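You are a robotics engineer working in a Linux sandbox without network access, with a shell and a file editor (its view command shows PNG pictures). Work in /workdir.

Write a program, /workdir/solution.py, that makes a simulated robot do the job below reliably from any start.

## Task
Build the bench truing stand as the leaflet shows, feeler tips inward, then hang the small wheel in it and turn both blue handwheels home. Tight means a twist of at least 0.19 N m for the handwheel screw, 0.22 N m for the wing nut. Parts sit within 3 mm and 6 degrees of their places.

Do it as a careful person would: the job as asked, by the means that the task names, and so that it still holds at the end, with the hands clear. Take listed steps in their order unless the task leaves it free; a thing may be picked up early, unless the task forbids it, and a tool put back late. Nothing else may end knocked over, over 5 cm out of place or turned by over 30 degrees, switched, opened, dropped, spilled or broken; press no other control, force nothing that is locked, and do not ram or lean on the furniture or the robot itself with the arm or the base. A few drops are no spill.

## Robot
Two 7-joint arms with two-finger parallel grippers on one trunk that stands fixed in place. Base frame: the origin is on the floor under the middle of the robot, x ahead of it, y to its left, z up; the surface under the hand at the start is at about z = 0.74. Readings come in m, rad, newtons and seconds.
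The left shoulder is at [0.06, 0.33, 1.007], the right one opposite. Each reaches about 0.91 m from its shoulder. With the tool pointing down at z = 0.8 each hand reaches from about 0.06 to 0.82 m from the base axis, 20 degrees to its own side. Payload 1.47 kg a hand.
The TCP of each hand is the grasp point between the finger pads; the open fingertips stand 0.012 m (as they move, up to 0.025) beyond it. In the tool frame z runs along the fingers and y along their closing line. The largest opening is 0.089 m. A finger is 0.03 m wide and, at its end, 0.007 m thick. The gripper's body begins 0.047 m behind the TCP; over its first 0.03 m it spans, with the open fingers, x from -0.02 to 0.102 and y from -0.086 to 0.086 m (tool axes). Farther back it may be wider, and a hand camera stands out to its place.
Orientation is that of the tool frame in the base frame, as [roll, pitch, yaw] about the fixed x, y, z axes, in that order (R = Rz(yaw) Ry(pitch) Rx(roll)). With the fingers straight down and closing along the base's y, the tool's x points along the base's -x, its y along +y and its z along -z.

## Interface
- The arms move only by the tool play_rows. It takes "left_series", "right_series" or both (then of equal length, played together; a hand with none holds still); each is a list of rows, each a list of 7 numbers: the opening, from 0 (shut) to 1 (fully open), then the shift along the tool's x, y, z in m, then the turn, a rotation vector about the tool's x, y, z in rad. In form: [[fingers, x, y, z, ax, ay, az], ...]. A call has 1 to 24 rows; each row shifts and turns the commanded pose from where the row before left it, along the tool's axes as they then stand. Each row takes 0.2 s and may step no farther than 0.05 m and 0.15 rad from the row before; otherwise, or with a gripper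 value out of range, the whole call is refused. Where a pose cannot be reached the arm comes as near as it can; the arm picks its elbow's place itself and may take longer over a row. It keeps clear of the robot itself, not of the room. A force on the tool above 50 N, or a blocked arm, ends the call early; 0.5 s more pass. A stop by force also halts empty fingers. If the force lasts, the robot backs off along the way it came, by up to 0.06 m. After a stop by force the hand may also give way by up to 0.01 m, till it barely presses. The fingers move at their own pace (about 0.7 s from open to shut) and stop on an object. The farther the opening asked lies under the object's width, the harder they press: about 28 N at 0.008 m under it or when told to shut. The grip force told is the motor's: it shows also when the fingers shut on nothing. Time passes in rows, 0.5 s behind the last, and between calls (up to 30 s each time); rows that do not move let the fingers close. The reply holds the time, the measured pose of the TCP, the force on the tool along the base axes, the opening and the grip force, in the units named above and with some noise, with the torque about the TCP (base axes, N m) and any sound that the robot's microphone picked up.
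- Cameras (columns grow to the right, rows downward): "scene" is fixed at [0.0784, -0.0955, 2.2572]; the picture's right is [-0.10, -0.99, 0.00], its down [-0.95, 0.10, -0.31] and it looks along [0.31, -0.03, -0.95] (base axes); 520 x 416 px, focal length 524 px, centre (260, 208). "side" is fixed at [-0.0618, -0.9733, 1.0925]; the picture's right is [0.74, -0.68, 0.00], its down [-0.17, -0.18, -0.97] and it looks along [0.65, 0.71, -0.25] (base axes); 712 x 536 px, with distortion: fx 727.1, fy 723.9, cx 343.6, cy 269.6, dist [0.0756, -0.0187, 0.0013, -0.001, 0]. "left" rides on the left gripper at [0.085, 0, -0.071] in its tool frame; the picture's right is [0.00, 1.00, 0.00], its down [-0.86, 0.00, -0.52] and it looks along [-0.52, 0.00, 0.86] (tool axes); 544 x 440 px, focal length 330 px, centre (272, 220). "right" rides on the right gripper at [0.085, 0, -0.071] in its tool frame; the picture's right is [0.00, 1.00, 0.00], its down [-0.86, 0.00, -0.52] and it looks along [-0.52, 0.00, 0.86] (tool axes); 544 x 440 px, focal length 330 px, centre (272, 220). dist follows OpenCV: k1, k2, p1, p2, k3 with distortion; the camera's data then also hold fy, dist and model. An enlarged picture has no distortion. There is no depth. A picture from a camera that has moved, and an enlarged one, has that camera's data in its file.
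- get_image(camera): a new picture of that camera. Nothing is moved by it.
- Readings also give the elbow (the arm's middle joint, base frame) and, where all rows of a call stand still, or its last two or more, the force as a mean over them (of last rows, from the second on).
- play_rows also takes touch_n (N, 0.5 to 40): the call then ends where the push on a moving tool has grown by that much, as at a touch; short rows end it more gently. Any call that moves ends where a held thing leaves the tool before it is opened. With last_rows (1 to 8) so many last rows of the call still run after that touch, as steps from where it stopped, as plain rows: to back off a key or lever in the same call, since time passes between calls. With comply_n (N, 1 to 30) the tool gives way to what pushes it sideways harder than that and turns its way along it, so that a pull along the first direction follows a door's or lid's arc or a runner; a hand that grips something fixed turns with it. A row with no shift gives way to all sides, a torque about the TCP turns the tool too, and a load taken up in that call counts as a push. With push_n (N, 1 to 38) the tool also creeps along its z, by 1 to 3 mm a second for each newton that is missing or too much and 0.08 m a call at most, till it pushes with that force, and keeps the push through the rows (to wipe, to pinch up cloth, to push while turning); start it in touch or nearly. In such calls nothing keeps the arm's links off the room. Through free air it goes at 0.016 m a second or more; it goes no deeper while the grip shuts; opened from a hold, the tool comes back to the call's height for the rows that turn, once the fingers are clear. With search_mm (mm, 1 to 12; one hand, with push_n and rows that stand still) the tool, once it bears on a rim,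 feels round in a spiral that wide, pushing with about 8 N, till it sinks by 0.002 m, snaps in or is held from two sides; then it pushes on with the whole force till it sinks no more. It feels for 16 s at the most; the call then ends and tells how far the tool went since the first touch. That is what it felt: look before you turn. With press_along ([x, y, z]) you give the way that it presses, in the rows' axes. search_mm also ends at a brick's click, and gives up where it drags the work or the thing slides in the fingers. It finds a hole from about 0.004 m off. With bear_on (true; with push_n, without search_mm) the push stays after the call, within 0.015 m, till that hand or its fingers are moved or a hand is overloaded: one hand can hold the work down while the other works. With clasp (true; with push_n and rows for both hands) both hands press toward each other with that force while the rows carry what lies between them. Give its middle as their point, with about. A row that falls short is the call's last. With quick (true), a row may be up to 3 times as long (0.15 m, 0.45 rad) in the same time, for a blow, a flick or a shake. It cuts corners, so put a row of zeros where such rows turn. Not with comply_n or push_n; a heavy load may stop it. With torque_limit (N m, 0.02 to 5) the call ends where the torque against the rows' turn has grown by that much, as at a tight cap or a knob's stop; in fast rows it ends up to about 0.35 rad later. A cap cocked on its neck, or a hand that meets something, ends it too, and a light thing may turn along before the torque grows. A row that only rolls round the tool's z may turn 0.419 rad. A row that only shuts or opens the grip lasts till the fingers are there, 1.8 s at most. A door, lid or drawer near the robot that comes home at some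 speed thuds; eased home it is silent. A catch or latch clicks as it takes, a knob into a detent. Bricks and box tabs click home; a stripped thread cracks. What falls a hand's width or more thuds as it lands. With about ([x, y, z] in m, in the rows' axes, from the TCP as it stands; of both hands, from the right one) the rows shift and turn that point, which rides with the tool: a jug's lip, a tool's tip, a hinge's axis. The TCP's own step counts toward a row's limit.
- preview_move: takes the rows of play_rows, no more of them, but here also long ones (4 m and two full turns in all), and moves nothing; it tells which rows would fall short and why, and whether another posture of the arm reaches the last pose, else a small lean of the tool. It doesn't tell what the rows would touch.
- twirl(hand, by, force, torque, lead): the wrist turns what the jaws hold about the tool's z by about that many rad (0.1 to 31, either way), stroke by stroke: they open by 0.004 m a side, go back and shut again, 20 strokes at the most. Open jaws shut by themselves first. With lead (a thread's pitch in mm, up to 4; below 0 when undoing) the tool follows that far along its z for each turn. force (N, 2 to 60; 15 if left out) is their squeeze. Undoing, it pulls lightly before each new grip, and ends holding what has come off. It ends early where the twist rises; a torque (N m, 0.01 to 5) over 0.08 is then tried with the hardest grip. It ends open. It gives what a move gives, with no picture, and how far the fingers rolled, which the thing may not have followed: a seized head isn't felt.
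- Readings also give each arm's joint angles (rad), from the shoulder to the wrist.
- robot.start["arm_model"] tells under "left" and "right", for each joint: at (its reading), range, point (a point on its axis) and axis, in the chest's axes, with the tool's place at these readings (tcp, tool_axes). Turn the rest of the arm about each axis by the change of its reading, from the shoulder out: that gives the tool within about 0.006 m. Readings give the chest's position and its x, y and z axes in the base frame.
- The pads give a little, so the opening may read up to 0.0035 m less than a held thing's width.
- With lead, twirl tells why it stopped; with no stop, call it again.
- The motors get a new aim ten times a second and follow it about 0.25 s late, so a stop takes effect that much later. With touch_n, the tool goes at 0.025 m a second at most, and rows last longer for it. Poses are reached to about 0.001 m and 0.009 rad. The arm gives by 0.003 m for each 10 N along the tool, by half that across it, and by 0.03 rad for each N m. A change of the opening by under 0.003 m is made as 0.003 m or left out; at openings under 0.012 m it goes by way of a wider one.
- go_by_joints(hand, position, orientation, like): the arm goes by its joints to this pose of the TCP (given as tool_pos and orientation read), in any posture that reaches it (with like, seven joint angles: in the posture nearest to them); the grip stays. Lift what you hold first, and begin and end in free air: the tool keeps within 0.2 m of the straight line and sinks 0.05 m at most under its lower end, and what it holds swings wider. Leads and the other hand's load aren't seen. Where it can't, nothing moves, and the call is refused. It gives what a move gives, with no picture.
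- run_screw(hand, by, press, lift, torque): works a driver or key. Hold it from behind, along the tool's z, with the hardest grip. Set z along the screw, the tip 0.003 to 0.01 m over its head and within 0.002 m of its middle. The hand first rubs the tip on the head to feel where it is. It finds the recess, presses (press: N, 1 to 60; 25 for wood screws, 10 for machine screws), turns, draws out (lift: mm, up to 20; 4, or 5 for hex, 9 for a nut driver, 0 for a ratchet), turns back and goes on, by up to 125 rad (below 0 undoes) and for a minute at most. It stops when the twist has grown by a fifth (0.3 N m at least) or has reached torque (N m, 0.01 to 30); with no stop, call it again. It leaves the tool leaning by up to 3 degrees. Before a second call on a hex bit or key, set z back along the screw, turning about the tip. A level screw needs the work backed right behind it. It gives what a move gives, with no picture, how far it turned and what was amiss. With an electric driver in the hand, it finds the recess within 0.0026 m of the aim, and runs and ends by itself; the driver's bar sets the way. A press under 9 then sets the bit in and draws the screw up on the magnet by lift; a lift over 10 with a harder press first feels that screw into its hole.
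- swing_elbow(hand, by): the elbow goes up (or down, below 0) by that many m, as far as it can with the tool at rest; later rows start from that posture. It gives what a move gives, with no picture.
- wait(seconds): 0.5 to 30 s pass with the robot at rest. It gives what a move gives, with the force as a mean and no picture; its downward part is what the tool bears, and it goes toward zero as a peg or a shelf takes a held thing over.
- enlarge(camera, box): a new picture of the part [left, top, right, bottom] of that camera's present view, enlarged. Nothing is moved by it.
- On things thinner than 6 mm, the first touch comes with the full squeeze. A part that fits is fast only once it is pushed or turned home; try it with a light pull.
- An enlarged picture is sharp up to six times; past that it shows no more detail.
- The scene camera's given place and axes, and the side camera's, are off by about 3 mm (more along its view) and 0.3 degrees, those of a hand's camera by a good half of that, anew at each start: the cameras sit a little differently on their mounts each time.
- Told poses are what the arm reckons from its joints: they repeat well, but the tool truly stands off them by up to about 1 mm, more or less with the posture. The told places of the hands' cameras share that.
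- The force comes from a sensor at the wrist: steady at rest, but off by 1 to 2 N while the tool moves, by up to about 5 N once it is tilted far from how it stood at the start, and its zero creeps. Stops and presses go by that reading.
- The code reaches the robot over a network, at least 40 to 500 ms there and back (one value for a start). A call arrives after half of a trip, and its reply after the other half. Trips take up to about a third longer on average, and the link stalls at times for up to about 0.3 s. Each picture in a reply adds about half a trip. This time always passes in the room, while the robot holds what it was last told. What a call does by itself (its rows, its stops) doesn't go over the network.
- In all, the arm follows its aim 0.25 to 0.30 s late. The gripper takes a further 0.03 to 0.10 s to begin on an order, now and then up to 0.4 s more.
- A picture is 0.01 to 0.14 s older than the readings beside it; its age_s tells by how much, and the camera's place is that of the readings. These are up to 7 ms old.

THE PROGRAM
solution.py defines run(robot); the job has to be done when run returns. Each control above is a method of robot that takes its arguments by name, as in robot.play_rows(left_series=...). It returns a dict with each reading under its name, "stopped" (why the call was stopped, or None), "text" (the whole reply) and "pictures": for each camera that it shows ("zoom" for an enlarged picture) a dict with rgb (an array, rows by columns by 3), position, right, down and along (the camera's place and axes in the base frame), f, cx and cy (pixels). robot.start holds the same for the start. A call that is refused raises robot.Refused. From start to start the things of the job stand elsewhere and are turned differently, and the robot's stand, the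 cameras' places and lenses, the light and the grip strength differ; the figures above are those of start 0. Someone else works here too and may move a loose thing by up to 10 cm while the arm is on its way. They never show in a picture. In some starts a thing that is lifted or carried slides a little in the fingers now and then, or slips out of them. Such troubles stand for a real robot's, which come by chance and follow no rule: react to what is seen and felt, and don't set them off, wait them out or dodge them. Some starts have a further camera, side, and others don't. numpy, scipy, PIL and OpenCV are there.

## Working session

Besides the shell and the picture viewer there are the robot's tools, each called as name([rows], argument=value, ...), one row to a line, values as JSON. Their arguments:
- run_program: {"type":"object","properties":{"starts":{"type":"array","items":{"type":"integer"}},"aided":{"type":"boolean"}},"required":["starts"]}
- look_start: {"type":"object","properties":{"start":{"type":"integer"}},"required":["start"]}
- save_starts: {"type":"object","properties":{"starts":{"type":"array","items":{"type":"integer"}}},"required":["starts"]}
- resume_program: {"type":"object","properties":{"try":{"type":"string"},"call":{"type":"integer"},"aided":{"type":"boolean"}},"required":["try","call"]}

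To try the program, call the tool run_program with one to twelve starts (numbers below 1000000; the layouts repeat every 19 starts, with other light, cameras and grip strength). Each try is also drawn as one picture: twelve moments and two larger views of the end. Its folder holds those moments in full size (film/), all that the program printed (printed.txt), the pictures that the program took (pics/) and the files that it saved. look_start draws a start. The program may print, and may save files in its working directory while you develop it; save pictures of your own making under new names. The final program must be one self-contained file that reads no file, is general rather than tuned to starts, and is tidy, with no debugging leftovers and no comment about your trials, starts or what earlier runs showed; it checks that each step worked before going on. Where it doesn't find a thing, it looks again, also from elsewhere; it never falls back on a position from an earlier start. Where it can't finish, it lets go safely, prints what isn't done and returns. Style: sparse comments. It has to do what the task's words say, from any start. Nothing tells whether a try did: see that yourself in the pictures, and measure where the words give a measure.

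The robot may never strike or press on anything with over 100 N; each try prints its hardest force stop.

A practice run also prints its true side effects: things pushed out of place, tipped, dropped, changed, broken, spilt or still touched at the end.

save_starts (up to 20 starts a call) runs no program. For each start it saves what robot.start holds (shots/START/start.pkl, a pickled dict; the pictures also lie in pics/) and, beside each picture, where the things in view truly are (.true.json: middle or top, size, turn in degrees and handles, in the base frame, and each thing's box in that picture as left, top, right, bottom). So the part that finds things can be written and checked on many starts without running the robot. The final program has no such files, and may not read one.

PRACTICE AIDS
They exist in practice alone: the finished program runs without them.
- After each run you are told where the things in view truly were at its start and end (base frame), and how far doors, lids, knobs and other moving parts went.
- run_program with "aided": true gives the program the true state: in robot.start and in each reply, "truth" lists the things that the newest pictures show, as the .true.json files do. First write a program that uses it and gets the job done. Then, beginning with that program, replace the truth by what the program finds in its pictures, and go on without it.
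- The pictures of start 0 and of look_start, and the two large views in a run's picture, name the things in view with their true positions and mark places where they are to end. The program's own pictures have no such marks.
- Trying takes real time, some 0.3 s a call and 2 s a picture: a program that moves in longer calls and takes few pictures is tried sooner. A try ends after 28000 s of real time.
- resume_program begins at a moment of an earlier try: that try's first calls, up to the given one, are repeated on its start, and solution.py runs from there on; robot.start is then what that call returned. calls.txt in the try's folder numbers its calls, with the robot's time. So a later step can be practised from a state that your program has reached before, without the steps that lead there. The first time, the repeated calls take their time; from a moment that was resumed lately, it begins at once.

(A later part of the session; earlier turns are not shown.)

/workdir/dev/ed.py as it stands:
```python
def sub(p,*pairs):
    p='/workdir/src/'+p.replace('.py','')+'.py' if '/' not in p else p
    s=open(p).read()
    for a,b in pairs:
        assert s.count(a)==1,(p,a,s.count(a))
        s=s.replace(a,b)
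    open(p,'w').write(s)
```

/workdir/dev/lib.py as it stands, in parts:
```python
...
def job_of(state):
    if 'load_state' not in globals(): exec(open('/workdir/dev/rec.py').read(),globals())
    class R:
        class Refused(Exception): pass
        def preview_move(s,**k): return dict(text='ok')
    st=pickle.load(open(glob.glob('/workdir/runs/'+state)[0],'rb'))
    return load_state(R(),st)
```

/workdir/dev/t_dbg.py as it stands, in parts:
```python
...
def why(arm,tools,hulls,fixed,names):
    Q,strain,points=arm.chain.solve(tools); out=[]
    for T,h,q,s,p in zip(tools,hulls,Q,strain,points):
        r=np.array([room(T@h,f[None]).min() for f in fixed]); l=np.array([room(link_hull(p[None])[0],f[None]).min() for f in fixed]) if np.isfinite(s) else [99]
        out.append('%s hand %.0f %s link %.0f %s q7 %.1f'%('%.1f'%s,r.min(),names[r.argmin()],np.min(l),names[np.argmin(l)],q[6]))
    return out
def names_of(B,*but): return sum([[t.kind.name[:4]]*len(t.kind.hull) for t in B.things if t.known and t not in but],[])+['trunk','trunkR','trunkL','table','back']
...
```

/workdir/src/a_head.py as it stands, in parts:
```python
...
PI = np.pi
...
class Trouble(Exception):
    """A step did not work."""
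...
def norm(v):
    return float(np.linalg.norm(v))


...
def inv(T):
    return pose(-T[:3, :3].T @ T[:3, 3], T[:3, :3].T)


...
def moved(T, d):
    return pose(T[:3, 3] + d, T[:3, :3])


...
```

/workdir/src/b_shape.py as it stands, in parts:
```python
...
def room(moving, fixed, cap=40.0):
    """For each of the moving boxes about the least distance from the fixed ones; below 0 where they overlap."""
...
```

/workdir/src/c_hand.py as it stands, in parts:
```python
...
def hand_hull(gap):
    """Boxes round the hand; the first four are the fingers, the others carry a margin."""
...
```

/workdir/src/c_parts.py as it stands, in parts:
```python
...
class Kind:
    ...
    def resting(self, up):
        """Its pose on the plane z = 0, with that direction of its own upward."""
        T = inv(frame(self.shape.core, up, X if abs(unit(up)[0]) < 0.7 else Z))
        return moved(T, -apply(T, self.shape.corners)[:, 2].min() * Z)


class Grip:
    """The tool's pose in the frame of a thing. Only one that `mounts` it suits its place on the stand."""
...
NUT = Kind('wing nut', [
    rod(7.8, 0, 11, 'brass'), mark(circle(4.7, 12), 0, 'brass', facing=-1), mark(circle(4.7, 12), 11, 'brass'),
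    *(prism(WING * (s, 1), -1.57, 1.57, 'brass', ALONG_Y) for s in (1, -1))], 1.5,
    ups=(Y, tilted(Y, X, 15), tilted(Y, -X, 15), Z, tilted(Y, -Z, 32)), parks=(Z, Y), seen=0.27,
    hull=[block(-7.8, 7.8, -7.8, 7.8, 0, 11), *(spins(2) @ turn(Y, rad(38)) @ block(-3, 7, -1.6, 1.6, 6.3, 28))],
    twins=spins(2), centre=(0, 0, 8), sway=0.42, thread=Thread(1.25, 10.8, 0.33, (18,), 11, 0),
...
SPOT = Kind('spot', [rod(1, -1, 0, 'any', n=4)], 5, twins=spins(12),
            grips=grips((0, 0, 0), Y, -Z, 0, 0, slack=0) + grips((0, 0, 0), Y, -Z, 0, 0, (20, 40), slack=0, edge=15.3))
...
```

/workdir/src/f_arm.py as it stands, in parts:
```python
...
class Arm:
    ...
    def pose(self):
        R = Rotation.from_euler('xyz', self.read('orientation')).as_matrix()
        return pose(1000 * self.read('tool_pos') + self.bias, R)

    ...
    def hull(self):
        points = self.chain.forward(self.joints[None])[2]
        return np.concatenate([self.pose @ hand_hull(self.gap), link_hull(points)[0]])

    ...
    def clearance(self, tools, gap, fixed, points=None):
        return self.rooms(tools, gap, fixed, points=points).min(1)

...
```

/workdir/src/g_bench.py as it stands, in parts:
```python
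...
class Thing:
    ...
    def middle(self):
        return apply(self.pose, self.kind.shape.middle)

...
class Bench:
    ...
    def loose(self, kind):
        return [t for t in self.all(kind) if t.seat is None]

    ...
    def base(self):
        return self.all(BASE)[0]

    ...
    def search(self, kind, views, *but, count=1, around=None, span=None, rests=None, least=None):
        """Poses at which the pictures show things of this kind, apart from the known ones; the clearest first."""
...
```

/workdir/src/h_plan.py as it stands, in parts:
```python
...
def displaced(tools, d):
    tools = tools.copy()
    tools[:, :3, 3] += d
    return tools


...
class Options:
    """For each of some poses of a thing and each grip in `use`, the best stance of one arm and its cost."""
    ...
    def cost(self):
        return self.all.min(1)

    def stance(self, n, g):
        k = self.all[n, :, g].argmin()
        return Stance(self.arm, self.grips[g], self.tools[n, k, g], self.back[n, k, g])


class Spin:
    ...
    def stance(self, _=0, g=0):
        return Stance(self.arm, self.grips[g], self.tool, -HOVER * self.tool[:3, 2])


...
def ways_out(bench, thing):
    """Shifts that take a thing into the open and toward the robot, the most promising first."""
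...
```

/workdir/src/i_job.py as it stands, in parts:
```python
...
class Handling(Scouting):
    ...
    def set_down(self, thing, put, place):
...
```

View /tmp/m.png

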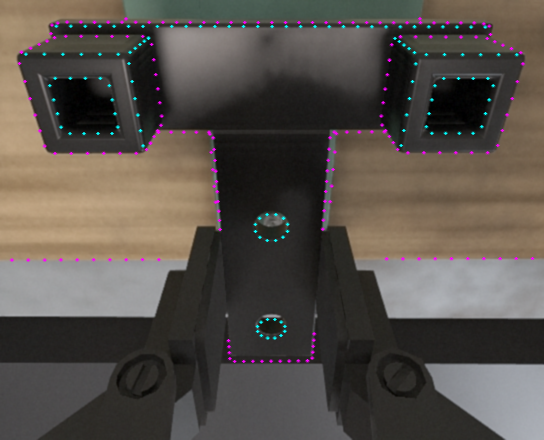

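```bash
cd /workdir/dev && python3 - <<'E'
from ed import sub
sub('i_job',
("if arm.clearance(tool[None], arm.gap + 4, bench.hull(arm.held))[0] < -1.5:","if arm.clearance(moved(tool, 4 * axis)[None], arm.gap + 4, bench.hull(arm.held))[0] < -1.5:"),
('''        grip, places = Grip(inv(arm.grip), arm.width, 0, 0, False, 10), [thing.home, *rest_places(self.bench, thing)]
        puts = Options(arm, kind, places, self.bench.hull(thing), kind.lift * Z, sway=kind.sway, grips=[grip])
        n = puts.cost[:, 0].argmin()
        if not np.isfinite(puts.cost[n, 0]):
            raise Trouble(f'there is no place to set the {kind.name} down')
        self.set_down(thing, puts.stance(n, 0), places[n])
''','''        grip, hanging = Grip(inv(arm.grip), arm.width, 0, 0, False, 10), kind.resting((arm.pose @ arm.grip)[2, :3])
        for rests, drop in itertools.product((kind.parks, [hanging]), (0, 4, 12)):
            places = np.array([thing.home, *rest_places(self.bench, thing, rests)])
            puts = Options(arm, kind, displaced(places, drop * Z), self.bench.hull(thing), kind.lift * Z,
                           sway=kind.sway, grips=[grip])
            n = puts.cost[:, 0].argmin()
            if np.isfinite(puts.cost[n, 0]):
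                return self.set_down(thing, puts.stance(n, 0), places[n])
        raise Trouble(f'there is no place to set the {kind.name} down')
'''))
sub('h_plan',
("def rest_places(bench, thing):","def rest_places(bench, thing, rests):"),
("itertools.product(spots, kind.parks, np.arange(12) * PI / 6)","itertools.product(spots, rests, np.arange(12) * PI / 6)"),
("rest_places(bench, thing)\n    detour","rest_places(bench, thing, kind.parks)\n    detour"))
E
cd ..; ./lg 039:83 380 470 200 | cut -c1-260; ls runs/039_start83/state_t*; cat dev/t_dbg.py
```

```text
380 === site 8; plan wing nut right 29 False; back off 60 (-0 -0 1) 3.73; 
388 relocate wing nut 0.54 (-1 -0.2 -0) 0.16; 
400 gripped wing nut 40.20 (-0.1 -0.4 -1.9) (0.1 -0.2 0.8); 
401 row 5 (right hand): the held thing left the tool; TROUBLE the wing nut has left the fingers; === site trouble; 
404 seek wing nut (683 -505 796) [(((672 -530 747)), ((-0 0.8 -0.5)))]; plan wing nut right 72 False; 
407 relocate wing nut 0.44 (0.2 0 -0) 0.35; 
414 gripped wing nut 40.20 (0.3 0.1 -1.6) (-0.1 -0.2 0.4); 
417 reply go_by_joints stopped (right hand): the held thing left the tool {'heard': 'thud'}; TROUBLE the wing nut has left the fingers; === site trouble; 
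422 seek wing nut (642 -266 1002) (); 
424 seek wing nut (642 -266 1002) (); 
426 seek wing nut (642 -266 1002) (); 
428 seek wing nut (642 -266 1002) [(((640 -238 752)), ((-0.3 1 0)))]; TROUBLE no hand can bring the wing nut to its place; === site trouble; 
430 seek wing nut (640 -238 752) [(((640 -237 752)), ((-0.3 1 -0)))]; TROUBLE no hand can bring the wing nut to its place; === site trouble; 
432 seek wing nut (640 -237 752) (); 
434 seek wing nut (640 -237 752) [(((640 -237 752)), ((-0.3 1 -0)))]; TROUBLE no hand can bring the wing nut to its place; === site trouble; 
436 seek wing nut (640 -237 752) (); 
438 seek wing nut (640 -237 752) (); 
440 seek wing nut (640 -237 752) [(((640 -238 752)), ((-0.3 1 -0)))]; TROUBLE no hand can bring the wing nut to its place; === site trouble; 
runs/039_start83/state_trouble_401.pkl
runs/039_start83/state_trouble_417.pkl
runs/039_start83/state_trouble_428.pkl
runs/039_start83/state_trouble_430.pkl
runs/039_start83/state_trouble_434.pkl
runs/039_start83/state_trouble_440.pkl
from t_mc import *
def why(arm,tools,hulls,fixed,names):
    Q,strain,points=arm.chain.solve(tools); out=[]
    for T,h,q,s,p in zip(tools,hulls,Q,strain,points):
        r=np.array([room(T@h,f[None]).min() for f in fixed]); l=np.array([room(link_hull(p[None])[0],f[None]).min() for f in fixed]) if np.isfinite(s) else [99]
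        out.append('%s hand %.0f %s link %.0f %s q7 %.1f'%('%.1f'%s,r.min(),names[r.argmin()],np.min(l),names[np.argmin(l)],q[6]))
    return out
def names_of(B,*but): return sum([[t.kind.name[:4]]*len(t.kind.hull) for t in B.things if t.known and t not in but],[])+['trunk','trunkR','trunkL','table','back']
if __name__=='__main__':
  for st in sys.argv[1:]:
    job=job_of(st); B=job.bench; site=[s for s in job.sites if not s.done][0]; kind=site.kind
    for t in B.things: t.known=True
    for th in B.loose(kind):
        fixed=B.hull(th); O=[Options(a,kind,[kind.plain(th.pose)],fixed,kind.lift*Z) for a in job.arms]; E=np.array([e.cost[0] for e in job.ends(site,th)])
        print(st,kind.name,th.middle.round(),th.pose[:3,2].round(2),'back',B.back,'takes',[np.flatnonzero(np.isfinite(o.cost[0])).tolist() for o in O],'ends',[np.flatnonzero(np.isfinite(t)).tolist() for t in E])
        if kind is SCREW:
          a=0; o=O[a]; print(job.arms[0].chain.limits.T)
          for g in range(len(kind.grips)):
            k=o.tools[0,:,g,2,2].argmin(); G=kind.grips[g]
            print('  ',g,o.tools[0,k,g,:3,2].round(2),o.tools[0,k,g,:3,0].round(2),why(job.arms[a],o.tools[0,k:k+1,g],[hand_hull(G.width+G.slack)],fixed,names_of(B,th)))
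```

```bash
cd /workdir && ./mm 2 1 039_start83/ov_0428* 039_start83/ov_0430* && cd dev && cat > t_tmp.py <<'E'
from t_dbg import *
job=job_of('039_start83/state_trouble_428*'); B=job.bench
for t in B.things: t.known=True
th=B.loose(NUT)[0]; print(th.middle, th.pose.round(2), B.base.pose.round(1), [ (t.kind.name,t.middle.round()) for t in B.things])
fixed=B.hull(th); N=names_of(B,th)
print('near',[(N[i],r.round()) for i,f in enumerate(fixed) for r in [room(th.pose@NUT.hull,f[None]).min()] if r<40])
W=ways_out(B,th); print(np.round(W))
for arm in job.arms[1:]:
    o=Options(arm,SPOT,[pose(th.top)],fixed,W[0]); print(o.cost)
    for g,G in enumerate(SPOT.grips):
        for k in range(0,12,1): print(g,k,o.tools[0,k,g,:3,2].round(1),why(arm,o.tools[0,k:k+1,g],[hand_hull(0)],fixed,N))
        if g==2: break
E
python3 t_tmp.py
```

```text
['ov_0428_seek.png', 'ov_0430_seek.png']
[ 640.24 -237.7   751.89] [[  -0.26   -0.07    0.96  629.81]
 [   0.93    0.25    0.27 -240.62]
 [  -0.26    0.97    0.    751.89]
 [   0.      0.      0.      1.  ]] [[ -0.    1.    0.  442.9]
 [ -1.   -0.   -0.  -53.2]
 [ -0.   -0.    1.  739.3]
 [  0.    0.    0.    1. ]] [('base', array([443., -53., 762.])), ('leaflet', array([657., -51., 873.])), ('tray', array([ 523., -463.,  754.])), ('gauge bar', array([401., -53., 776.])), ('upright', array([503.,  56., 848.])), ('upright', array([ 503., -163.,  848.])), ('feeler', array([ 430., -474.,  785.])), ('feeler', array([ 440., -419.,  785.])), ('washer', array([503.,  97., 772.])), ('washer', array([ 503., -204.,  772.])), ('washer', array([363., -53., 772.])), ('wheel', array([563., 372., 858.])), ('chock', array([563., 372., 762.])), ('handwheel', array([ 342., -379.,  773.])), ('cradle', array([ 346., -390.,  758.])), ('handwheel', array([356.,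 208., 773.])), ('cradle', array([356., 220., 758.])), ('wing nut', array([504.,  97., 784.])), ('wing nut', array([ 640., -238.,  752.])), ('wing nut', array([ 502., -203.,  784.]))]
near [('leaf', np.float32(32.0)), ('leaf', np.float32(23.0)), ('leaf', np.float32(23.0)), ('leaf', np.float32(-2.0)), ('table', np.float32(2.0))]
[[ -0. -55.   0.]
 [-28. -48.   0.]
 [ 28. -48.   0.]
 [-25.   0.   0.]
 [-22.  12.   0.]
 [-22. -12.   0.]
 [-13. -22.   0.]
 [ -0. -25.   0.]
 [-12.  22.   0.]
 [ 48. -28.   0.]
 [ 13. -22.   0.]
 [ 22. -13.   0.]
 [ 55.   0.   0.]
 [ 13.  22.   0.]
 [ 25.   0.   0.]
 [ 22.  12.   0.]]
[[inf inf inf inf inf inf]]
0 0 [ 0.  0. -1.] ['0.0 hand -35 leaf link 28 leaf q7 -3.0']
0 1 [ 0.  0. -1.] ['0.0 hand -46 leaf link 28 leaf q7 2.8']
0 2 [ 0.  0. -1.] ['0.0 hand -53 leaf link 28 leaf q7 2.3']
0 3 [ 0.  0. -1.] ['0.0 hand -52 leaf link 28 leaf q7 1.7']
0 4 [ 0.  0. -1.] ['0.0 hand -62 leaf link 28 leaf q7 1.2']
0 5 [ 0.  0. -1.] ['0.0 hand -54 leaf link 28 leaf q7 0.7']
0 6 [ 0.  0. -1.] ['0.0 hand -35 leaf link 28 leaf q7 0.2']
0 7 [ 0.  0. -1.] ['0.0 hand -46 leaf link 28 leaf q7 -0.4']
0 8 [ 0.  0. -1.] ['0.0 hand -53 leaf link 28 leaf q7 -0.9']
0 9 [ 0.  0. -1.] ['0.0 hand -52 leaf link 28 leaf q7 -1.4']
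0 10 [ 0.  0. -1.] ['0.0 hand -62 leaf link 28 leaf q7 -1.9']
0 11 [ 0.  0. -1.] ['0.0 hand -54 leaf link 28 leaf q7 -2.5']
1 0 [ 0.  0. -1.] ['0.0 hand -35 leaf link 28 leaf q7 0.2']
1 1 [ 0.  0. -1.] ['0.0 hand -46 leaf link 28 leaf q7 -0.4']
1 2 [ 0.  0. -1.] ['0.0 hand -53 leaf link 28 leaf q7 -0.9']
1 3 [ 0.  0. -1.] ['0.0 hand -52 leaf link 28 leaf q7 -1.4']
1 4 [ 0.  0. -1.] ['0.0 hand -62 leaf link 28 leaf q7 -1.9']
1 5 [ 0.  0. -1.] ['0.0 hand -54 leaf link 28 leaf q7 -2.5']
1 6 [ 0.  0. -1.] ['0.0 hand -35 leaf link 28 leaf q7 -3.0']
1 7 [ 0.  0. -1.] ['0.0 hand -46 leaf link 28 leaf q7 2.8']
1 8 [ 0.  0. -1.] ['0.0 hand -53 leaf link 28 leaf q7 2.3']
1 9 [ 0.  0. -1.] ['0.0 hand -52 leaf link 28 leaf q7 1.7']
1 10 [ 0.  0. -1.] ['0.0 hand -62 leaf link 28 leaf q7 1.2']
1 11 [ 0.  0. -1.] ['0.0 hand -54 leaf link 28 leaf q7 0.7']
2 0 [-0.3  0.  -0.9] ['0.0 hand -46 leaf link -33 leaf q7 -3.0']
2 1 [-0.3 -0.2 -0.9] ['0.0 hand -59 leaf link -33 leaf q7 2.9']
2 2 [-0.2 -0.3 -0.9] ['0.0 hand -67 leaf link -17 leaf q7 2.5']
2 3 [-0.  -0.3 -0.9] ['0.0 hand -61 leaf link 7 leaf q7 2.1']
2 4 [ 0.2 -0.3 -0.9] ['0.0 hand -59 leaf link 31 upri q7 1.7']
2 5 [ 0.3 -0.2 -0.9] ['0.1 hand -44 leaf link 37 upri q7 1.2']
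2 6 [ 0.3 -0.  -0.9] ['0.7 hand -28 leaf link 40 base q7 0.3']
2 7 [ 0.3  0.2 -0.9] ['0.5 hand -34 leaf link 40 base q7 -0.7']
2 8 [ 0.2  0.3 -0.9] ['0.0 hand -39 leaf link 40 base q7 -1.4']
2 9 [ 0.   0.3 -0.9] ['0.0 hand -41 leaf link 15 leaf q7 -1.8']
2 10 [-0.2  0.3 -0.9] ['0.0 hand -41 leaf link -7 leaf q7 -2.2']
2 11 [-0.3  0.2 -0.9] ['0.0 hand -55 leaf link -22 leaf q7 -2.6']
```

View /tmp/m.png

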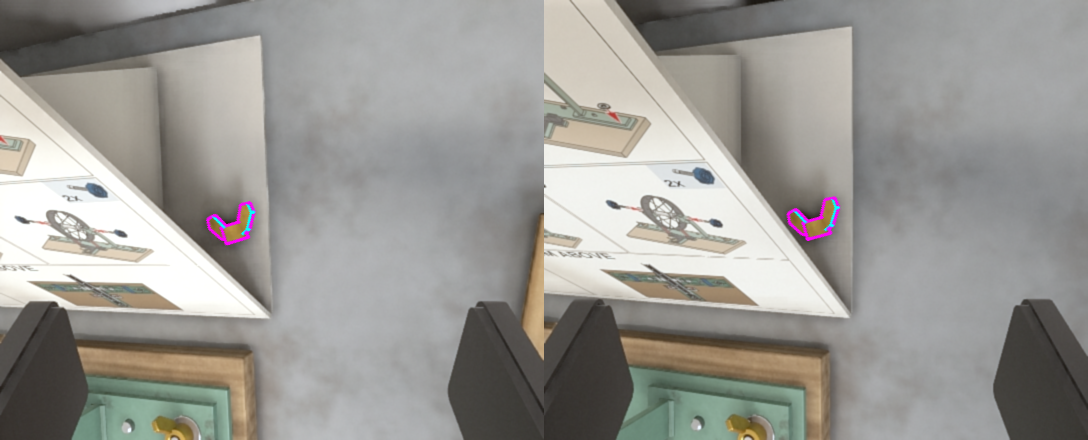

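```bash
cd /workdir && for r in runs/03[7-9]_*; do grep -A2 "\] drag" $r/log.txt | grep -v "reply\|^--" | cut -c1-110 | awk -v r=$(basename $r) '{printf "%s%s", ($3=="drag" ? "\n" r " " : " | "), $0}'; done | sed 's/  */ /g; s/\[[0-9]* [0-9]*s\]//2g' | cut -c1-230; echo
```

```text
037_start46 [363 724s] drag [-27.5 47.63 0. ] [ 0.21 0.53 -1.63] |  relocate wing nut 0.65 [ 1.69 -2.78 -0.01] 0.80 |  plan wing nut right 3 False
037_start50 [391 727s] drag [-27.5 47.63 0. ] [ 0.75 0.09 -1.95] |  relocate wing nut 0.00 [ 1.3 -0.27 0. ] 5.37 |  searched 0.00 [ 1.3 -0.27 0. ]
038_start61 [407 742s] drag [47.63 27.5 0. ] [ 0.16 0.15 -0.83] |  relocate wing nut 0.01 [-0.62 2.11 -0.07] 6.39 |  searched 0.01 [-0.62 2.11 -0.07]
038_start61 [431 793s] drag [47.63 27.5 0. ] [-0.2 0.13 -2.26] |  relocate wing nut 0.01 [ 0.18 -0.67 0.02] 3.97 |  searched 0.01 [ 0.18 -0.67 0.02]
038_start61 [469 868s] drag [47.63 27.5 0. ] [-0.56 0.72 -0.95] |  relocate wing nut 0.01 [ 0.24 -0.24 -0. ] 0.02 |  searched 0.01 [ 0.24 -0.24 -0. ]
038_start61 [486 900s] drag [-55. 0. 0.] [ 0.81 0.11 -1.07] |  relocate wing nut 0.02 [ 0.9 -1.21 -0.01] 2.45 |  searched 0.02 [ 0.9 -1.21 -0.01]
038_start61 [510 944s] drag [-55. 0. 0.] [ 0.46 -0.17 -1.15] |  relocate wing nut 0.02 [-0.49 -2.11 0.01] 1.01 |  searched 0.02 [-0.49 -2.11 0.01]
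038_start61 [557 1034s] drag [47.63 27.5 0. ] [ 0.48 0.16 -1.18] |  relocate wing nut 0.01 [ 0.47 -0.74 -0.03] 6.08 |  searched 0.01 [ 0.47 -0.74 -0.03]
038_start61 [574 1065s] drag [47.63 27.5 0. ] [-0.31 0.65 0. ] |  relocate wing nut 0.00 [-0.78 1.12 -0.02] 0.20 |  searched 0.00 [-0.78 1.12 -0.02]
038_start65 [623 1116s] drag [-47.63 -27.5 0. ] [ 0.58 -0.01 -0.26] |  relocate feeler 0.07 [-0.03 0.27 0.43] 8.75 |  searched 0.30 [66.02 64.61 23.59]
039_start86 [342 566s] drag [-21.65 -12.5 0. ] [ 0.52 -0.04 -1.57] |  relocate wing nut 0.01 [ 5.04 -3.38 0. ] 0.65 |  searched 0.51 [17.24 12.56 -0.62]
039_start86 [355 583s] drag [-21.65 -12.5 0. ] [0.52 0.17 1.4 ] |  relocate wing nut 0.01 [-1.93 -0.42 -0.11] 3.15 |  searched 0.41 [24.12 13.17 -2.46]
039_start86 [369 600s] drag [-47.63 -27.5 0. ] [-1.61 0.36 5.23] |  relocate wing nut 0.00 [ 0.39 0.86 -0.01] 1.39 |  searched 0.00 [ 0.39 0.86 -0.01]
039_start86 [384 626s] drag [ 21.65 -12.5 0. ] [-0.3 0.62 -1.59] |  relocate wing nut 0.31 [-0.89 -0.84 -1.84] 12.31 |  searched 0.53 [-2.53 -3.43 -4.96]
039_start86 [568 973s] drag [-21.65 -12.5 0. ] [ 0.5 -0.03 -1.89] |  relocate wing nut 0.61 [-0.35 0.71 0. ] 0.77 |  plan wing nut right 69 False
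```

```bash
cd /workdir && ./lg 039:86 300 420 120 | cut -c1-250; ./lg 039:86 500 600 120 | cut -c1-250; ./mm 3 0.8 039_start86/ov_033[0-9]* 039_start86/ov_034[0-4]*  039_start86/ov_038[0-9]* 039_start86/ov_056*
```

```text
311 gripped wing nut 23.60 (0.7 0.8 -1.2) (0.4 0.7 1.8); 
313 plan wing nut right 68 False; 
317 relocate wing nut 0.06 (-2.2 1.8 0) 10.84; searched 0.43 (8.5 6.4 -0); plan wing nut right 68 False; 
319 relocate wing nut 0.50 (0.5 0.5 0) 0.03; 
328 gripped wing nut 18.00 (0.2 -0.3 -1.5) (0.8 1 0.4); 
330 plan wing nut right 68 False; 
332 relocate wing nut 0.11 (1.8 3.5 0) 0.59; searched 0.39 (-4.4 3.5 -0); 
337 relocate wing nut 0.46 (0.3 0.3 0) 0.30; 
342 drag (-21.6 -12.5 0) (0.5 -0 -1.6); 
345 relocate wing nut 0.01 (5 -3.4 0) 0.65; searched 0.51 (17.2 12.6 -0.6); 
347 relocate wing nut 0.53 (-0.8 -0.5 -0.5) 4.70; 
355 drag (-21.6 -12.5 0) (0.5 0.2 1.4); 
358 relocate wing nut 0.01 (-1.9 -0.4 -0.1) 3.15; searched 0.41 (24.1 13.2 -2.5); 
360 relocate wing nut 0.49 (-0.9 0.2 -2.5) 7.31; 
369 drag (-47.6 -27.5 0) (-1.6 0.4 5.2); 
372 relocate wing nut 0.00 (0.4 0.9 -0) 1.39; searched 0.00 (0.4 0.9 -0); 
375 seek wing nut (770 -300 738) [(((771 -413 747)), ((-0 0.8 -0.5)))]; 
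378 relocate wing nut 0.55 (-0.4 0.4 -0) 0.84; 
384 drag (21.6 -12.5 0) (-0.3 0.6 -1.6); 
387 relocate wing nut 0.31 (-0.9 -0.8 -1.8) 12.31; searched 0.53 (-2.5 -3.4 -5); plan wing nut right 65 False; 
390 relocate wing nut 0.63 (0.5 -0 -0) 1.01; 
399 gripped wing nut 28.00 (0.3 0 -0.7) (-0.8 0.7 2.8); tow (-0 -55 0); 
400 row 3 (right hand): the held thing left the tool; TROUBLE the right arm did not arrive (stopped in row 3 (right hand): the held thing left the tool; the commanded pose is; === site trouble; plan wing nut right 65 False; back off 40 (-0.2 0.3 0.9)
404 relocate wing nut 0.04 (3.2 0.9 0.1) 2.39; searched 0.66 (6.4 -11.5 0); plan wing nut right 51 False; 
407 relocate wing nut 0.58 (1 -0.9 -0) 3.96; 
419 gripped wing nut 34.80 (-0.8 -0.3 -1.9) (0.2 0.6 -0.2); 

534 === site 8; plan wing nut right 28 False; 
538 relocate wing nut 0.00 (1.1 -1.1 -0) 4.82; searched 0.00 (1.1 -1.1 -0); 
559 review base 0.82 (); review tray 0.78 (); review wheel 0.70 (); review handwheel 0.51 (); review handwheel 0.63 [((426 242 773))]; review wing nut 0.00 [((822 -274 748))]; 
563 relocate wing nut 0.61 (-0.6 0.6 0) 4.95; 
568 drag (-21.6 -12.5 0) (0.5 -0 -1.9); 
571 relocate wing nut 0.61 (-0.3 0.7 0) 0.77; plan wing nut right 69 False; 
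574 relocate wing nut 0.52 (-0.4 -0.2 -0) 1.57; 
583 gripped wing nut 33.20 (-0.8 -0.1 -1.9) (0.8 1.7 0); 
588 held 0.67 0.65 (-0.5 0 -0) (-0.1 -0 1); 
592 set down True (-0.3 -0.2 -0.1 0) (0.9 -0.6 0.8) (0.8 1 -0.5); 
595 relocate wing nut 0.49 (1.6 -0.1 0) 5.59; plan wing nut left 3 False; 
['ov_0332_relocate.png', 'ov_0332_searched.png', 'ov_0337_relocate.png', 'ov_0387_relocate.png', 'ov_0387_searched.png', 'ov_0563_relocate.png']
```

View /tmp/m.png

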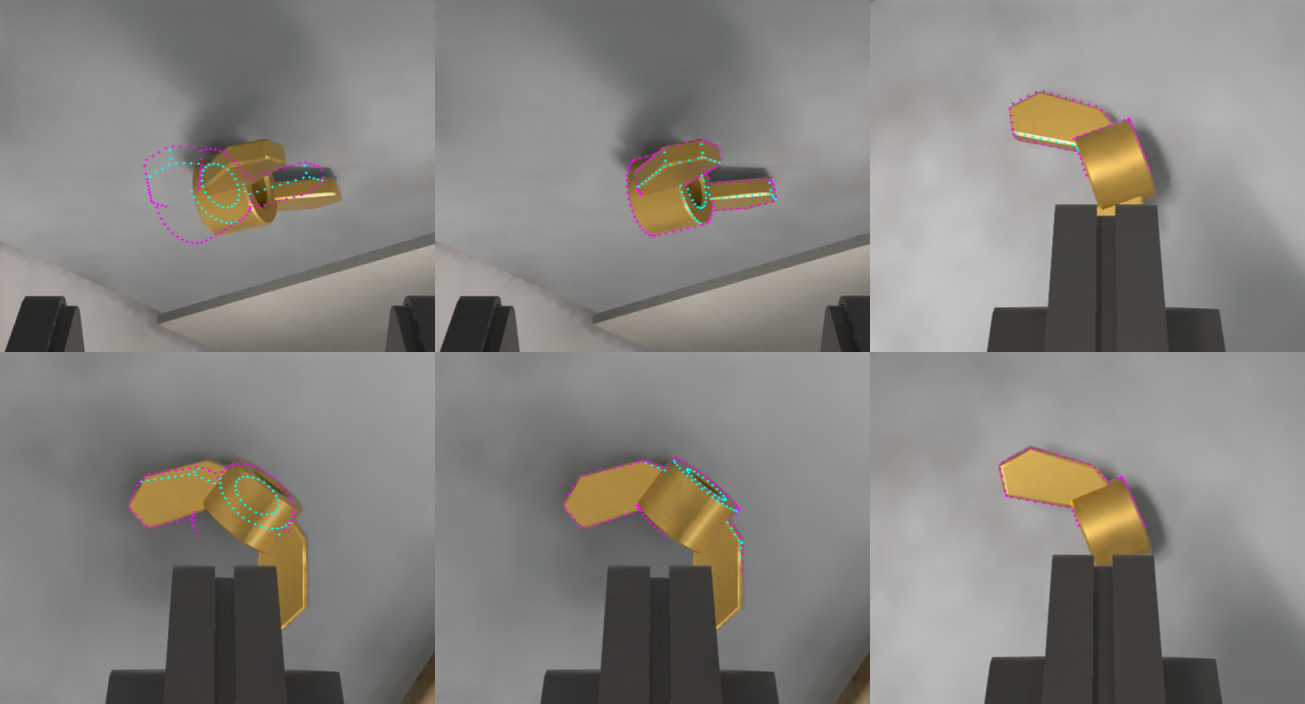

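```bash
cd /workdir && ./lg 039:81 170 235 120 | cut -c1-250; ./lg 039:81 480 560 120 | cut -c1-250; ls runs/039_start81/ | grep "ov_02[0-3]\|ov_05[0-6]" | tr '\n' ' '
```

```text
173 in 6.96 (0.1 0.2 7) (-0.2 0.1 0.6); 
174 row 2 (right hand): sank; felt -2.64 (1.4 -2 -2.6) (-0.3 -0.3 1); 
177 stand 0.44 (-0.3 0.1 -0.1) 0.26; mounted 0.71 0.22 0.00 (-0.3 0.3 1.1) 0.89; === site 5; plan washer right 1 True; 
181 relocate washer 0.73 (-0.1 1.2 -0) 0.02; 
188 gripped washer 23.20 (-0.5 0.4 -0.8) (0 0 0.3); 
194 held 0.46 0.63 (-4.9 0 3) (-1.3 -9.1 0.1); stand 0.72 (0.8 -0.4 0.2) -0.17; aim (2.1 -1.2 3.8); 
196 held 0.64 0.59 (-0.4 0.2 -0) (-0 -0 -0); stand 0.58 (-1.4 0.3 -0.7) -0.09; aim (-1 0.4 -0.8); 
199 in 3.20 (0.3 0.3 3.2) (-0.1 0.2 0.3); 
202 wiggled 2.10 (0.1 0.3 2.1) (0 -0.1 1.1); 
205 stand 0.55 (0.2 0.1 -0.9) -0.21; mounted 0.74 0.22 0.00 (4.8 -1.1 10.3) 1.27; === site 6; plan wing nut right 29 False; 
209 relocate wing nut 0.39 (0.1 0.8 -0) 0.88; searched 0.39 (0.1 0.8 -0); 
220 gripped wing nut 40.00 (-0.8 0.4 -1.7) (-0.2 0.5 0.7); 
226 held 0.61 0.60 (-1.3 0.1 -0.1) (0.1 0.2 -0.3); 
230 set down False (1.4 1.4 1.4 1.5) (0.1 0 -1.1) (-0.3 -0.3 2.8); 
233 relocate wing nut 0.44 (-1.2 0.5 0) 0.13; plan wing nut right 0 True; 

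484 relocate wing nut 0.51 (1.6 4.2 -3.5) 4.04; plan wing nut right 40 False; 
487 relocate wing nut 0.39 (0.5 -1.4 3.5) 2.62; searched 0.39 (0.5 -1.4 3.5); 
496 gripped wing nut 11.20 (-0.7 -0.3 -0.4) (0.6 -0.1 0.6); 
499 reply go_by_joints stopped (right hand): the held thing left the tool {'heard': 'thud'}; TROUBLE the wing nut has left the fingers; === site trouble; 
504 seek wing nut (620 -216 975) [(((663 -277 750)), ((0 0.1 1)))]; plan wing nut right 0 True; 
508 relocate wing nut 0.37 (-0.1 -0.3 0.5) 4.55; searched 0.38 (-0.1 -0.3 0.5); plan wing nut right 80 False; 
512 relocate wing nut 0.47 (0.1 -0.4 -0) 0.43; 
515 gripped wing nut 39.60 (-0.1 0 -0.6) (0.3 0 0.1); 
521 held 0.71 0.71 (-0.9 0.1 0.7) (0.1 1 -0.3); 
525 set down True (2.3 2.4 2.6 2.8) (0.2 0.3 1.6) (0.1 0.3 0.4); 
528 relocate wing nut 0.45 (-0.3 -0.6 0) 0.05; plan wing nut right 0 True; 
531 relocate wing nut 0.50 (1.1 1.1 0) 0.36; 
539 gripped wing nut 4.00 (-0.1 -0.5 0) (0.2 0.3 -0.1); 
542 held 1.38 1.29 (-0.8 -0.1 -0) (0 0 -0.1); stand 0.63 (-0.7 1.3 0.2) -0.30; aim (-1.2 1.9 1.7); 
544 held 1.43 1.32 (0 0.2 -0) (-0 0 0.2); stand 0.56 (0.1 -0 0.6) 0.02; aim (0 -0.1 0.4); 
551 started (-0.3 -0 -5.5) (-1.5 -3.5 4.7) 0.06; 
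ov_0205_mounted.png ov_0209_relocate.png ov_0209_searched.png ov_0230_setdown.png ov_0233_relocate.png ov_0238_relocate.png ov_0504_seek.png ov_0508_relocate.png ov_0508_searched.png ov_0512_relocate.png ov_0525_setdown.png ov_0528_relocate.png ov_0531_relocate.png ov_0542_aim.png ov_0544_aim.png 
```

```bash
cd /workdir && ./mm 3 0.8 039_start81/ov_0194* 039_start81/ov_0196* 039_start81/ov_0205* 039_start81/ov_0542* 039_start81/ov_0544* 039_start81/ov_0177*; grep -h "mounted" runs/03[789]*/log.txt | head -0; for r in runs/03[789]_*; do awk '/=== site [345]$/{f=1} /=== site 6$/{f=0} f&&/\] (in|felt|wiggled|mounted|tamped) /{ s=$3" "$4; if($3=="mounted"){s=$3" "$4" "$5" "$7 $8" "$9" "$10" "$11" "$12}; printf "%s; ", s}' $r/log.txt | sed 's/mounted/\nM/g' | grep -v "^in" | head -0; done; python3 - <<'E'
import glob,re,numpy as np
for f in sorted(glob.glob('/workdir/runs/03[7-9]_*/log.txt')):
    on=False; out=[]; last=''
    for l in open(f):
        if re.search(r'=== site [345]$',l): on=True
        if re.search(r'=== site 6$',l): on=False
        if on:
            m=re.search(r'\] (in|felt|wiggled) (\S+)',l)
            if m: last=m[1][0]+m[2]
            if '] mounted' in l:
                v=np.array(re.search(r'\[([-\d. e]+)\]',l.split('s]',1)[1])[1].split(),float); a=l.split()
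                out.append('%s s%s a%s z%.1f t%s'%(last,a[3],a[4],v[2],a[-1]))
    print(f.split('/')[3][9:],' | '.join(out))
E
```

```text
['ov_0194_aim.png', 'ov_0196_aim.png', 'ov_0205_mounted.png', 'ov_0542_aim.png', 'ov_0544_aim.png', 'ov_0177_mounted.png']
46 i-1.64 s0.69 a0.34 z2.7 t0.76 | i-1.56 s0.75 a0.29 z0.7 t1.08 | f-3.37 s0.76 a0.71 z2.9 t1.16
47 i-1.18 s0.69 a0.45 z0.1 t0.23 | i-1.47 s0.73 a0.25 z2.5 t1.82 | f0.02 s0.76 a0.30 z2.9 t0.94
48 f-0.99 s0.69 a0.34 z0.2 t1.03 | i0.47 s0.74 a0.08 z1.8 t0.81 | i-1.36 s0.76 a0.57 z2.6 t1.26
49 i0.27 s0.69 a0.52 z3.2 t0.95
50 i-1.51 s0.66 a0.19 z0.7 t1.50 | i-1.04 s0.72 a0.19 z1.7 t0.86 | i-0.46 s0.76 a0.37 z1.6 t0.71
51 i-0.91 s0.68 a0.51 z2.2 t1.29 | i0.38 s0.74 a0.32 z0.6 t0.57 | f-2.57 s0.76 a0.56 z0.5 t0.12
52 i-1.33 s0.67 a0.15 z0.0 t0.65 | i-1.24 s0.74 a0.72 z0.2 t0.85 | i0.61 s0.76 a0.31 z2.5 t0.98
53 i-1.07 s0.76 a0.39 z-1.1 t0.31 | i-0.28 s0.74 a0.50 z1.5 t0.71 | i-1.52 s0.76 a0.04 z2.2 t1.25
54 i-0.62 s0.69 a0.34 z2.3 t0.41 | i-0.53 s0.75 a0.23 z1.8 t1.09 | i-1.85 s0.76 a0.57 z1.1 t0.77
55 i-0.27 s0.74 a0.27 z-0.5 t0.19 | i-1.44 s0.67 a0.54 z2.2 t1.21 | i-0.85 s0.76 a0.19 z3.3 t0.41
56 i-1.63 s0.73 a0.58 z1.9 t1.46 | i-2.16 s0.74 a0.46 z0.8 t0.64 | i-2.10 s0.76 a0.60 z3.0 t1.10
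57 i-1.52 s0.73 a0.37 z2.2 t1.18 | f-2.37 s0.65 a0.86 z-0.7 t0.79 | i-0.77 s0.76 a0.70 z2.2 t1.05
58 i-0.06 s0.66 a0.86 z0.8 t1.10 | f-2.21 s0.74 a0.09 z1.0 t0.93 | i-1.40 s0.76 a0.39 z2.3 t1.33
59 f-1.41 s0.76 a0.36 z-1.2 t0.06 | i-2.22 s0.74 a0.23 z0.9 t0.68 | i-2.12 s0.76 a0.25 z1.1 t1.02
60 f-2.29 s0.71 a0.34 z2.2 t1.04 | f-3.18 s0.74 a0.56 z0.5 t0.09 | f-3.37 s0.76 a0.49 z2.0 t0.47
61 f-1.62 s0.75 a0.20 z0.6 t0.10 | i-1.40 s0.67 a0.47 z0.2 t0.45 | i-1.30 s0.76 a0.87 z1.1 t0.72
62 i0.25 s0.65 a0.52 z1.5 t0.33 | i-1.11 s0.74 a0.14 z-0.3 t0.37 | i-1.62 s0.76 a0.53 z2.3 t0.74
63 i0.10 s0.75 a0.43 z0.8 t0.64 | i0.25 s0.77 a0.36 z0.0 t0.03 | i-1.72 s0.76 a0.71 z1.9 t1.19
65 i0.12 s0.67 a0.44 z2.9 t0.67 | i-0.93 s0.74 a0.68 z0.8 t1.09 | i-1.53 s0.76 a0.73 z2.9 t1.06
68 i-1.08 s0.64 a0.48 z1.2 t0.70 | i-0.72 s0.74 a0.72 z1.3 t1.34 | i-2.86 s0.76 a0.38 z2.1 t0.57
69 i-0.07 s0.64 a0.46 z0.1 t1.38 | f0.16 s0.73 a0.14 z0.7 t0.35 | i-2.44 s0.76 a0.23 z1.3 t0.40
73 i0.02 s0.66 a0.59 z3.3 t0.19 | i-0.70 s0.72 a0.47 z2.2 t1.29 | i-1.74 s0.76 a0.35 z2.0 t1.05
75 i-0.93 s0.72 a0.49 z0.9 t1.19 | f-1.65 s0.72 a0.51 z1.4 t0.72 | i-1.37 s0.76 a0.59 z2.0 t0.43
76 i-0.65 s0.74 a0.50 z2.0 t1.31 | i-1.17 s0.70 a0.05 z-0.6 t0.70 | i-1.82 s0.76 a0.46 z1.8 t1.10
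77 i0.47 s0.67 a0.08 z1.5 t1.83 | i-1.48 s0.75 a0.26 z1.7 t0.80 | f-2.57 s0.76 a1.02 z1.4 t0.43
79 i-1.11 s0.73 a0.49 z1.8 t0.97 | f-3.02 s0.75 a0.32 z2.0 t1.27 | f-3.27 s0.76 a0.36 z2.4 t0.97
80 i0.63 s0.72 a0.28 z-1.2 t0.26 | i-1.26 s0.72 a0.43 z3.2 t0.37 | i-2.12 s0.77 a0.65 z0.2 t0.27
81 i-1.65 s0.72 a0.29 z1.6 t1.01 | f-2.64 s0.71 a0.22 z1.1 t0.89 | w2.10 s0.74 a0.22 z10.3 t1.27
82 i-1.34 s0.75 a0.29 z1.1 t0.87 | i-0.92 s0.77 a0.55 z-1.5 t0.05 | i-1.36 s0.76 a0.62 z1.7 t1.40
83 i-1.69 s0.74 a0.19 z1.4 t1.34 | i-0.97 s0.75 a0.68 z1.4 t1.55 | f-3.55 s0.76 a0.29 z2.0 t1.06
85 i-1.62 s0.75 a0.47 z-1.1 t0.19 | i-0.51 s0.74 a0.82 z2.2 t0.99 | i-2.35 s0.76 a0.12 z2.8 t1.28
86 i-0.15 s0.68 a0.57 z0.2 t1.25 | i-1.52 s0.75 a0.42 z1.6 t0.82 | i-1.55 s0.76 a0.61 z2.5 t1.62
89 i-0.53 s0.71 a0.35 z2.2 t1.65 | i-0.44 s0.72 a0.32 z2.0 t1.08 | f-2.72 s0.76 a0.66 z2.7 t1.13
90 
91 f-1.28 s0.76 a0.45 z-1.2 t0.24 | f-0.28 s0.74 a0.68 z0.6 t0.45 | f-2.49 s0.76 a0.90 z1.5 t1.37
93 i-1.02 s0.73 a0.44 z-1.4 t0.18 | i-0.18 s0.72 a0.27 z0.6 t0.68 | f-1.83 s0.76 a1.00 z0.8 t0.12
```

View /tmp/m.png

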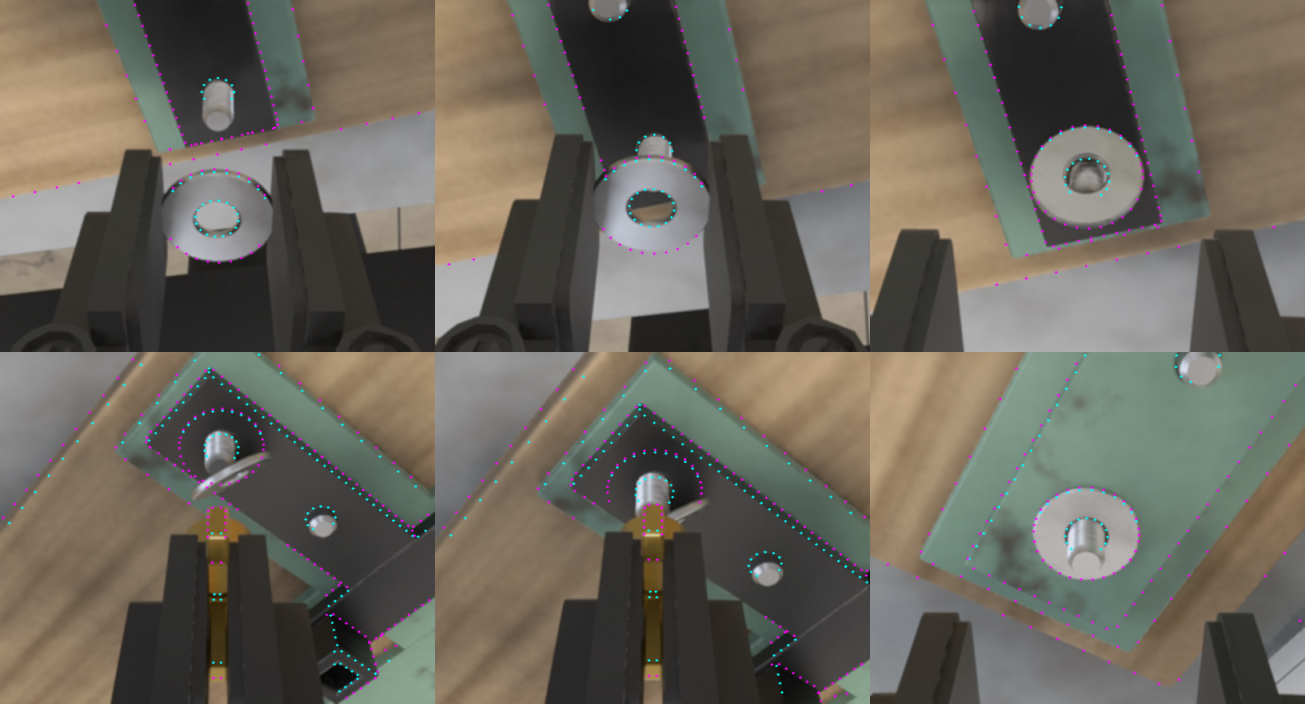

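```bash
cd /workdir && python3 - <<'E'
import glob,re,numpy as np,collections
S=collections.defaultdict(list); names=['upr']*2+['bar']+['was']*3+['nut']*3+['fee']*2+['whe']+['scr']*2
for f in sorted(glob.glob('/workdir/runs/03[7-9]_*/log.txt')):
    k=0
    for l in open(f):
        m=re.search(r'=== site (\d+)$',l)
        if m: k=int(m[1])
        if '] mounted' in l:
            v=np.array(re.search(r'\[([-\d. e]+)\]',l.split('s]',1)[1])[1].split(),float); a=l.split()
            S[names[k]].append((np.linalg.norm(v),v[2],float(a[3]),float(a[4]),float(a[-1]),f.split('/')[3][9:]+'@'+a[0][1:]))
for k,v in S.items():
    print(k,len(v),'min support',sorted((x[2],x[5]) for x in v)[:3])
    for x in sorted(v,reverse=True)[:5]: print('    d%.1f z%.1f s%.2f a%.1f t%.1f %s'%x)
E
```

```text
upr 73 min support [(0.03, '89@44'), (0.22, '55@37'), (0.23, '52@69')]
    d2.5 z-2.2 s0.03 a0.1 t0.6 89@44
    d2.0 z-1.8 s0.29 a0.7 t0.2 91@67
    d2.0 z-1.9 s0.34 a0.1 t0.2 93@41
    d1.8 z-1.6 s0.31 a0.5 t0.2 75@69
    d1.8 z-1.5 s0.26 a0.8 t0.1 73@60
bar 35 min support [(0.54, '56@101'), (0.58, '47@104'), (0.58, '53@102')]
    d2.4 z2.1 s0.68 a0.4 t0.3 79@98
    d2.3 z1.9 s0.58 a0.5 t0.1 47@104
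    d2.0 z-1.0 s0.61 a0.6 t0.4 52@96
    d2.0 z1.8 s0.77 a0.5 t0.1 57@97
    d1.8 z1.7 s0.68 a0.4 t0.2 49@120
was 103 min support [(0.64, '68@115'), (0.64, '69@125'), (0.65, '57@148')]
    d11.4 z10.3 s0.74 a0.2 t1.3 81@205
    d3.9 z3.3 s0.76 a0.2 t0.4 55@172
    d3.5 z2.9 s0.76 a0.3 t0.9 47@207
    d3.5 z2.9 s0.76 a0.7 t1.2 46@181
    d3.4 z3.3 s0.66 a0.6 t0.2 73@118
fee 54 min support [(0.62, '81@647'), (0.63, '60@552'), (0.63, '62@691')]
    d6.6 z6.1 s0.66 a0.4 t0.9 55@528
    d6.5 z5.9 s0.64 a0.9 t0.8 52@536
    d6.2 z5.8 s0.67 a0.6 t1.2 63@511
    d6.1 z5.9 s0.62 a0.0 t1.1 81@647
    d6.1 z5.5 s0.67 a0.8 t0.5 52@561
whe 27 min support [(0.61, '82@601'), (0.66, '63@569'), (0.68, '76@552')]
    d3.6 z3.5 s0.77 a0.3 t0.1 93@597
    d3.2 z3.1 s0.71 a0.5 t0.1 59@542
    d3.1 z3.0 s0.74 a0.5 t0.2 80@676
    d3.0 z2.9 s0.74 a0.5 t0.2 60@608
    d2.8 z2.7 s0.69 a0.8 t0.0 65@720
scr 55 min support [(0.04, '57@777'), (0.55, '61@961'), (0.55, '69@614')]
    d6.0 z-4.1 s0.74 a4.3 t5.3 51@665
    d6.0 z-4.1 s0.65 a3.9 t5.2 59@574
    d5.5 z0.1 s0.66 a2.8 t0.3 69@693
    d4.2 z-0.1 s0.71 a2.2 t0.1 51@694
    d4.2 z-0.2 s0.65 a2.0 t0.3 53@807
nut 2 min support [(0.48, '68@476'), (0.53, '60@507')]
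    d4.1 z-4.1 s0.53 a2.0 t0.3 60@507
    d3.1 z-3.1 s0.48 a1.8 t0.3 68@476
```

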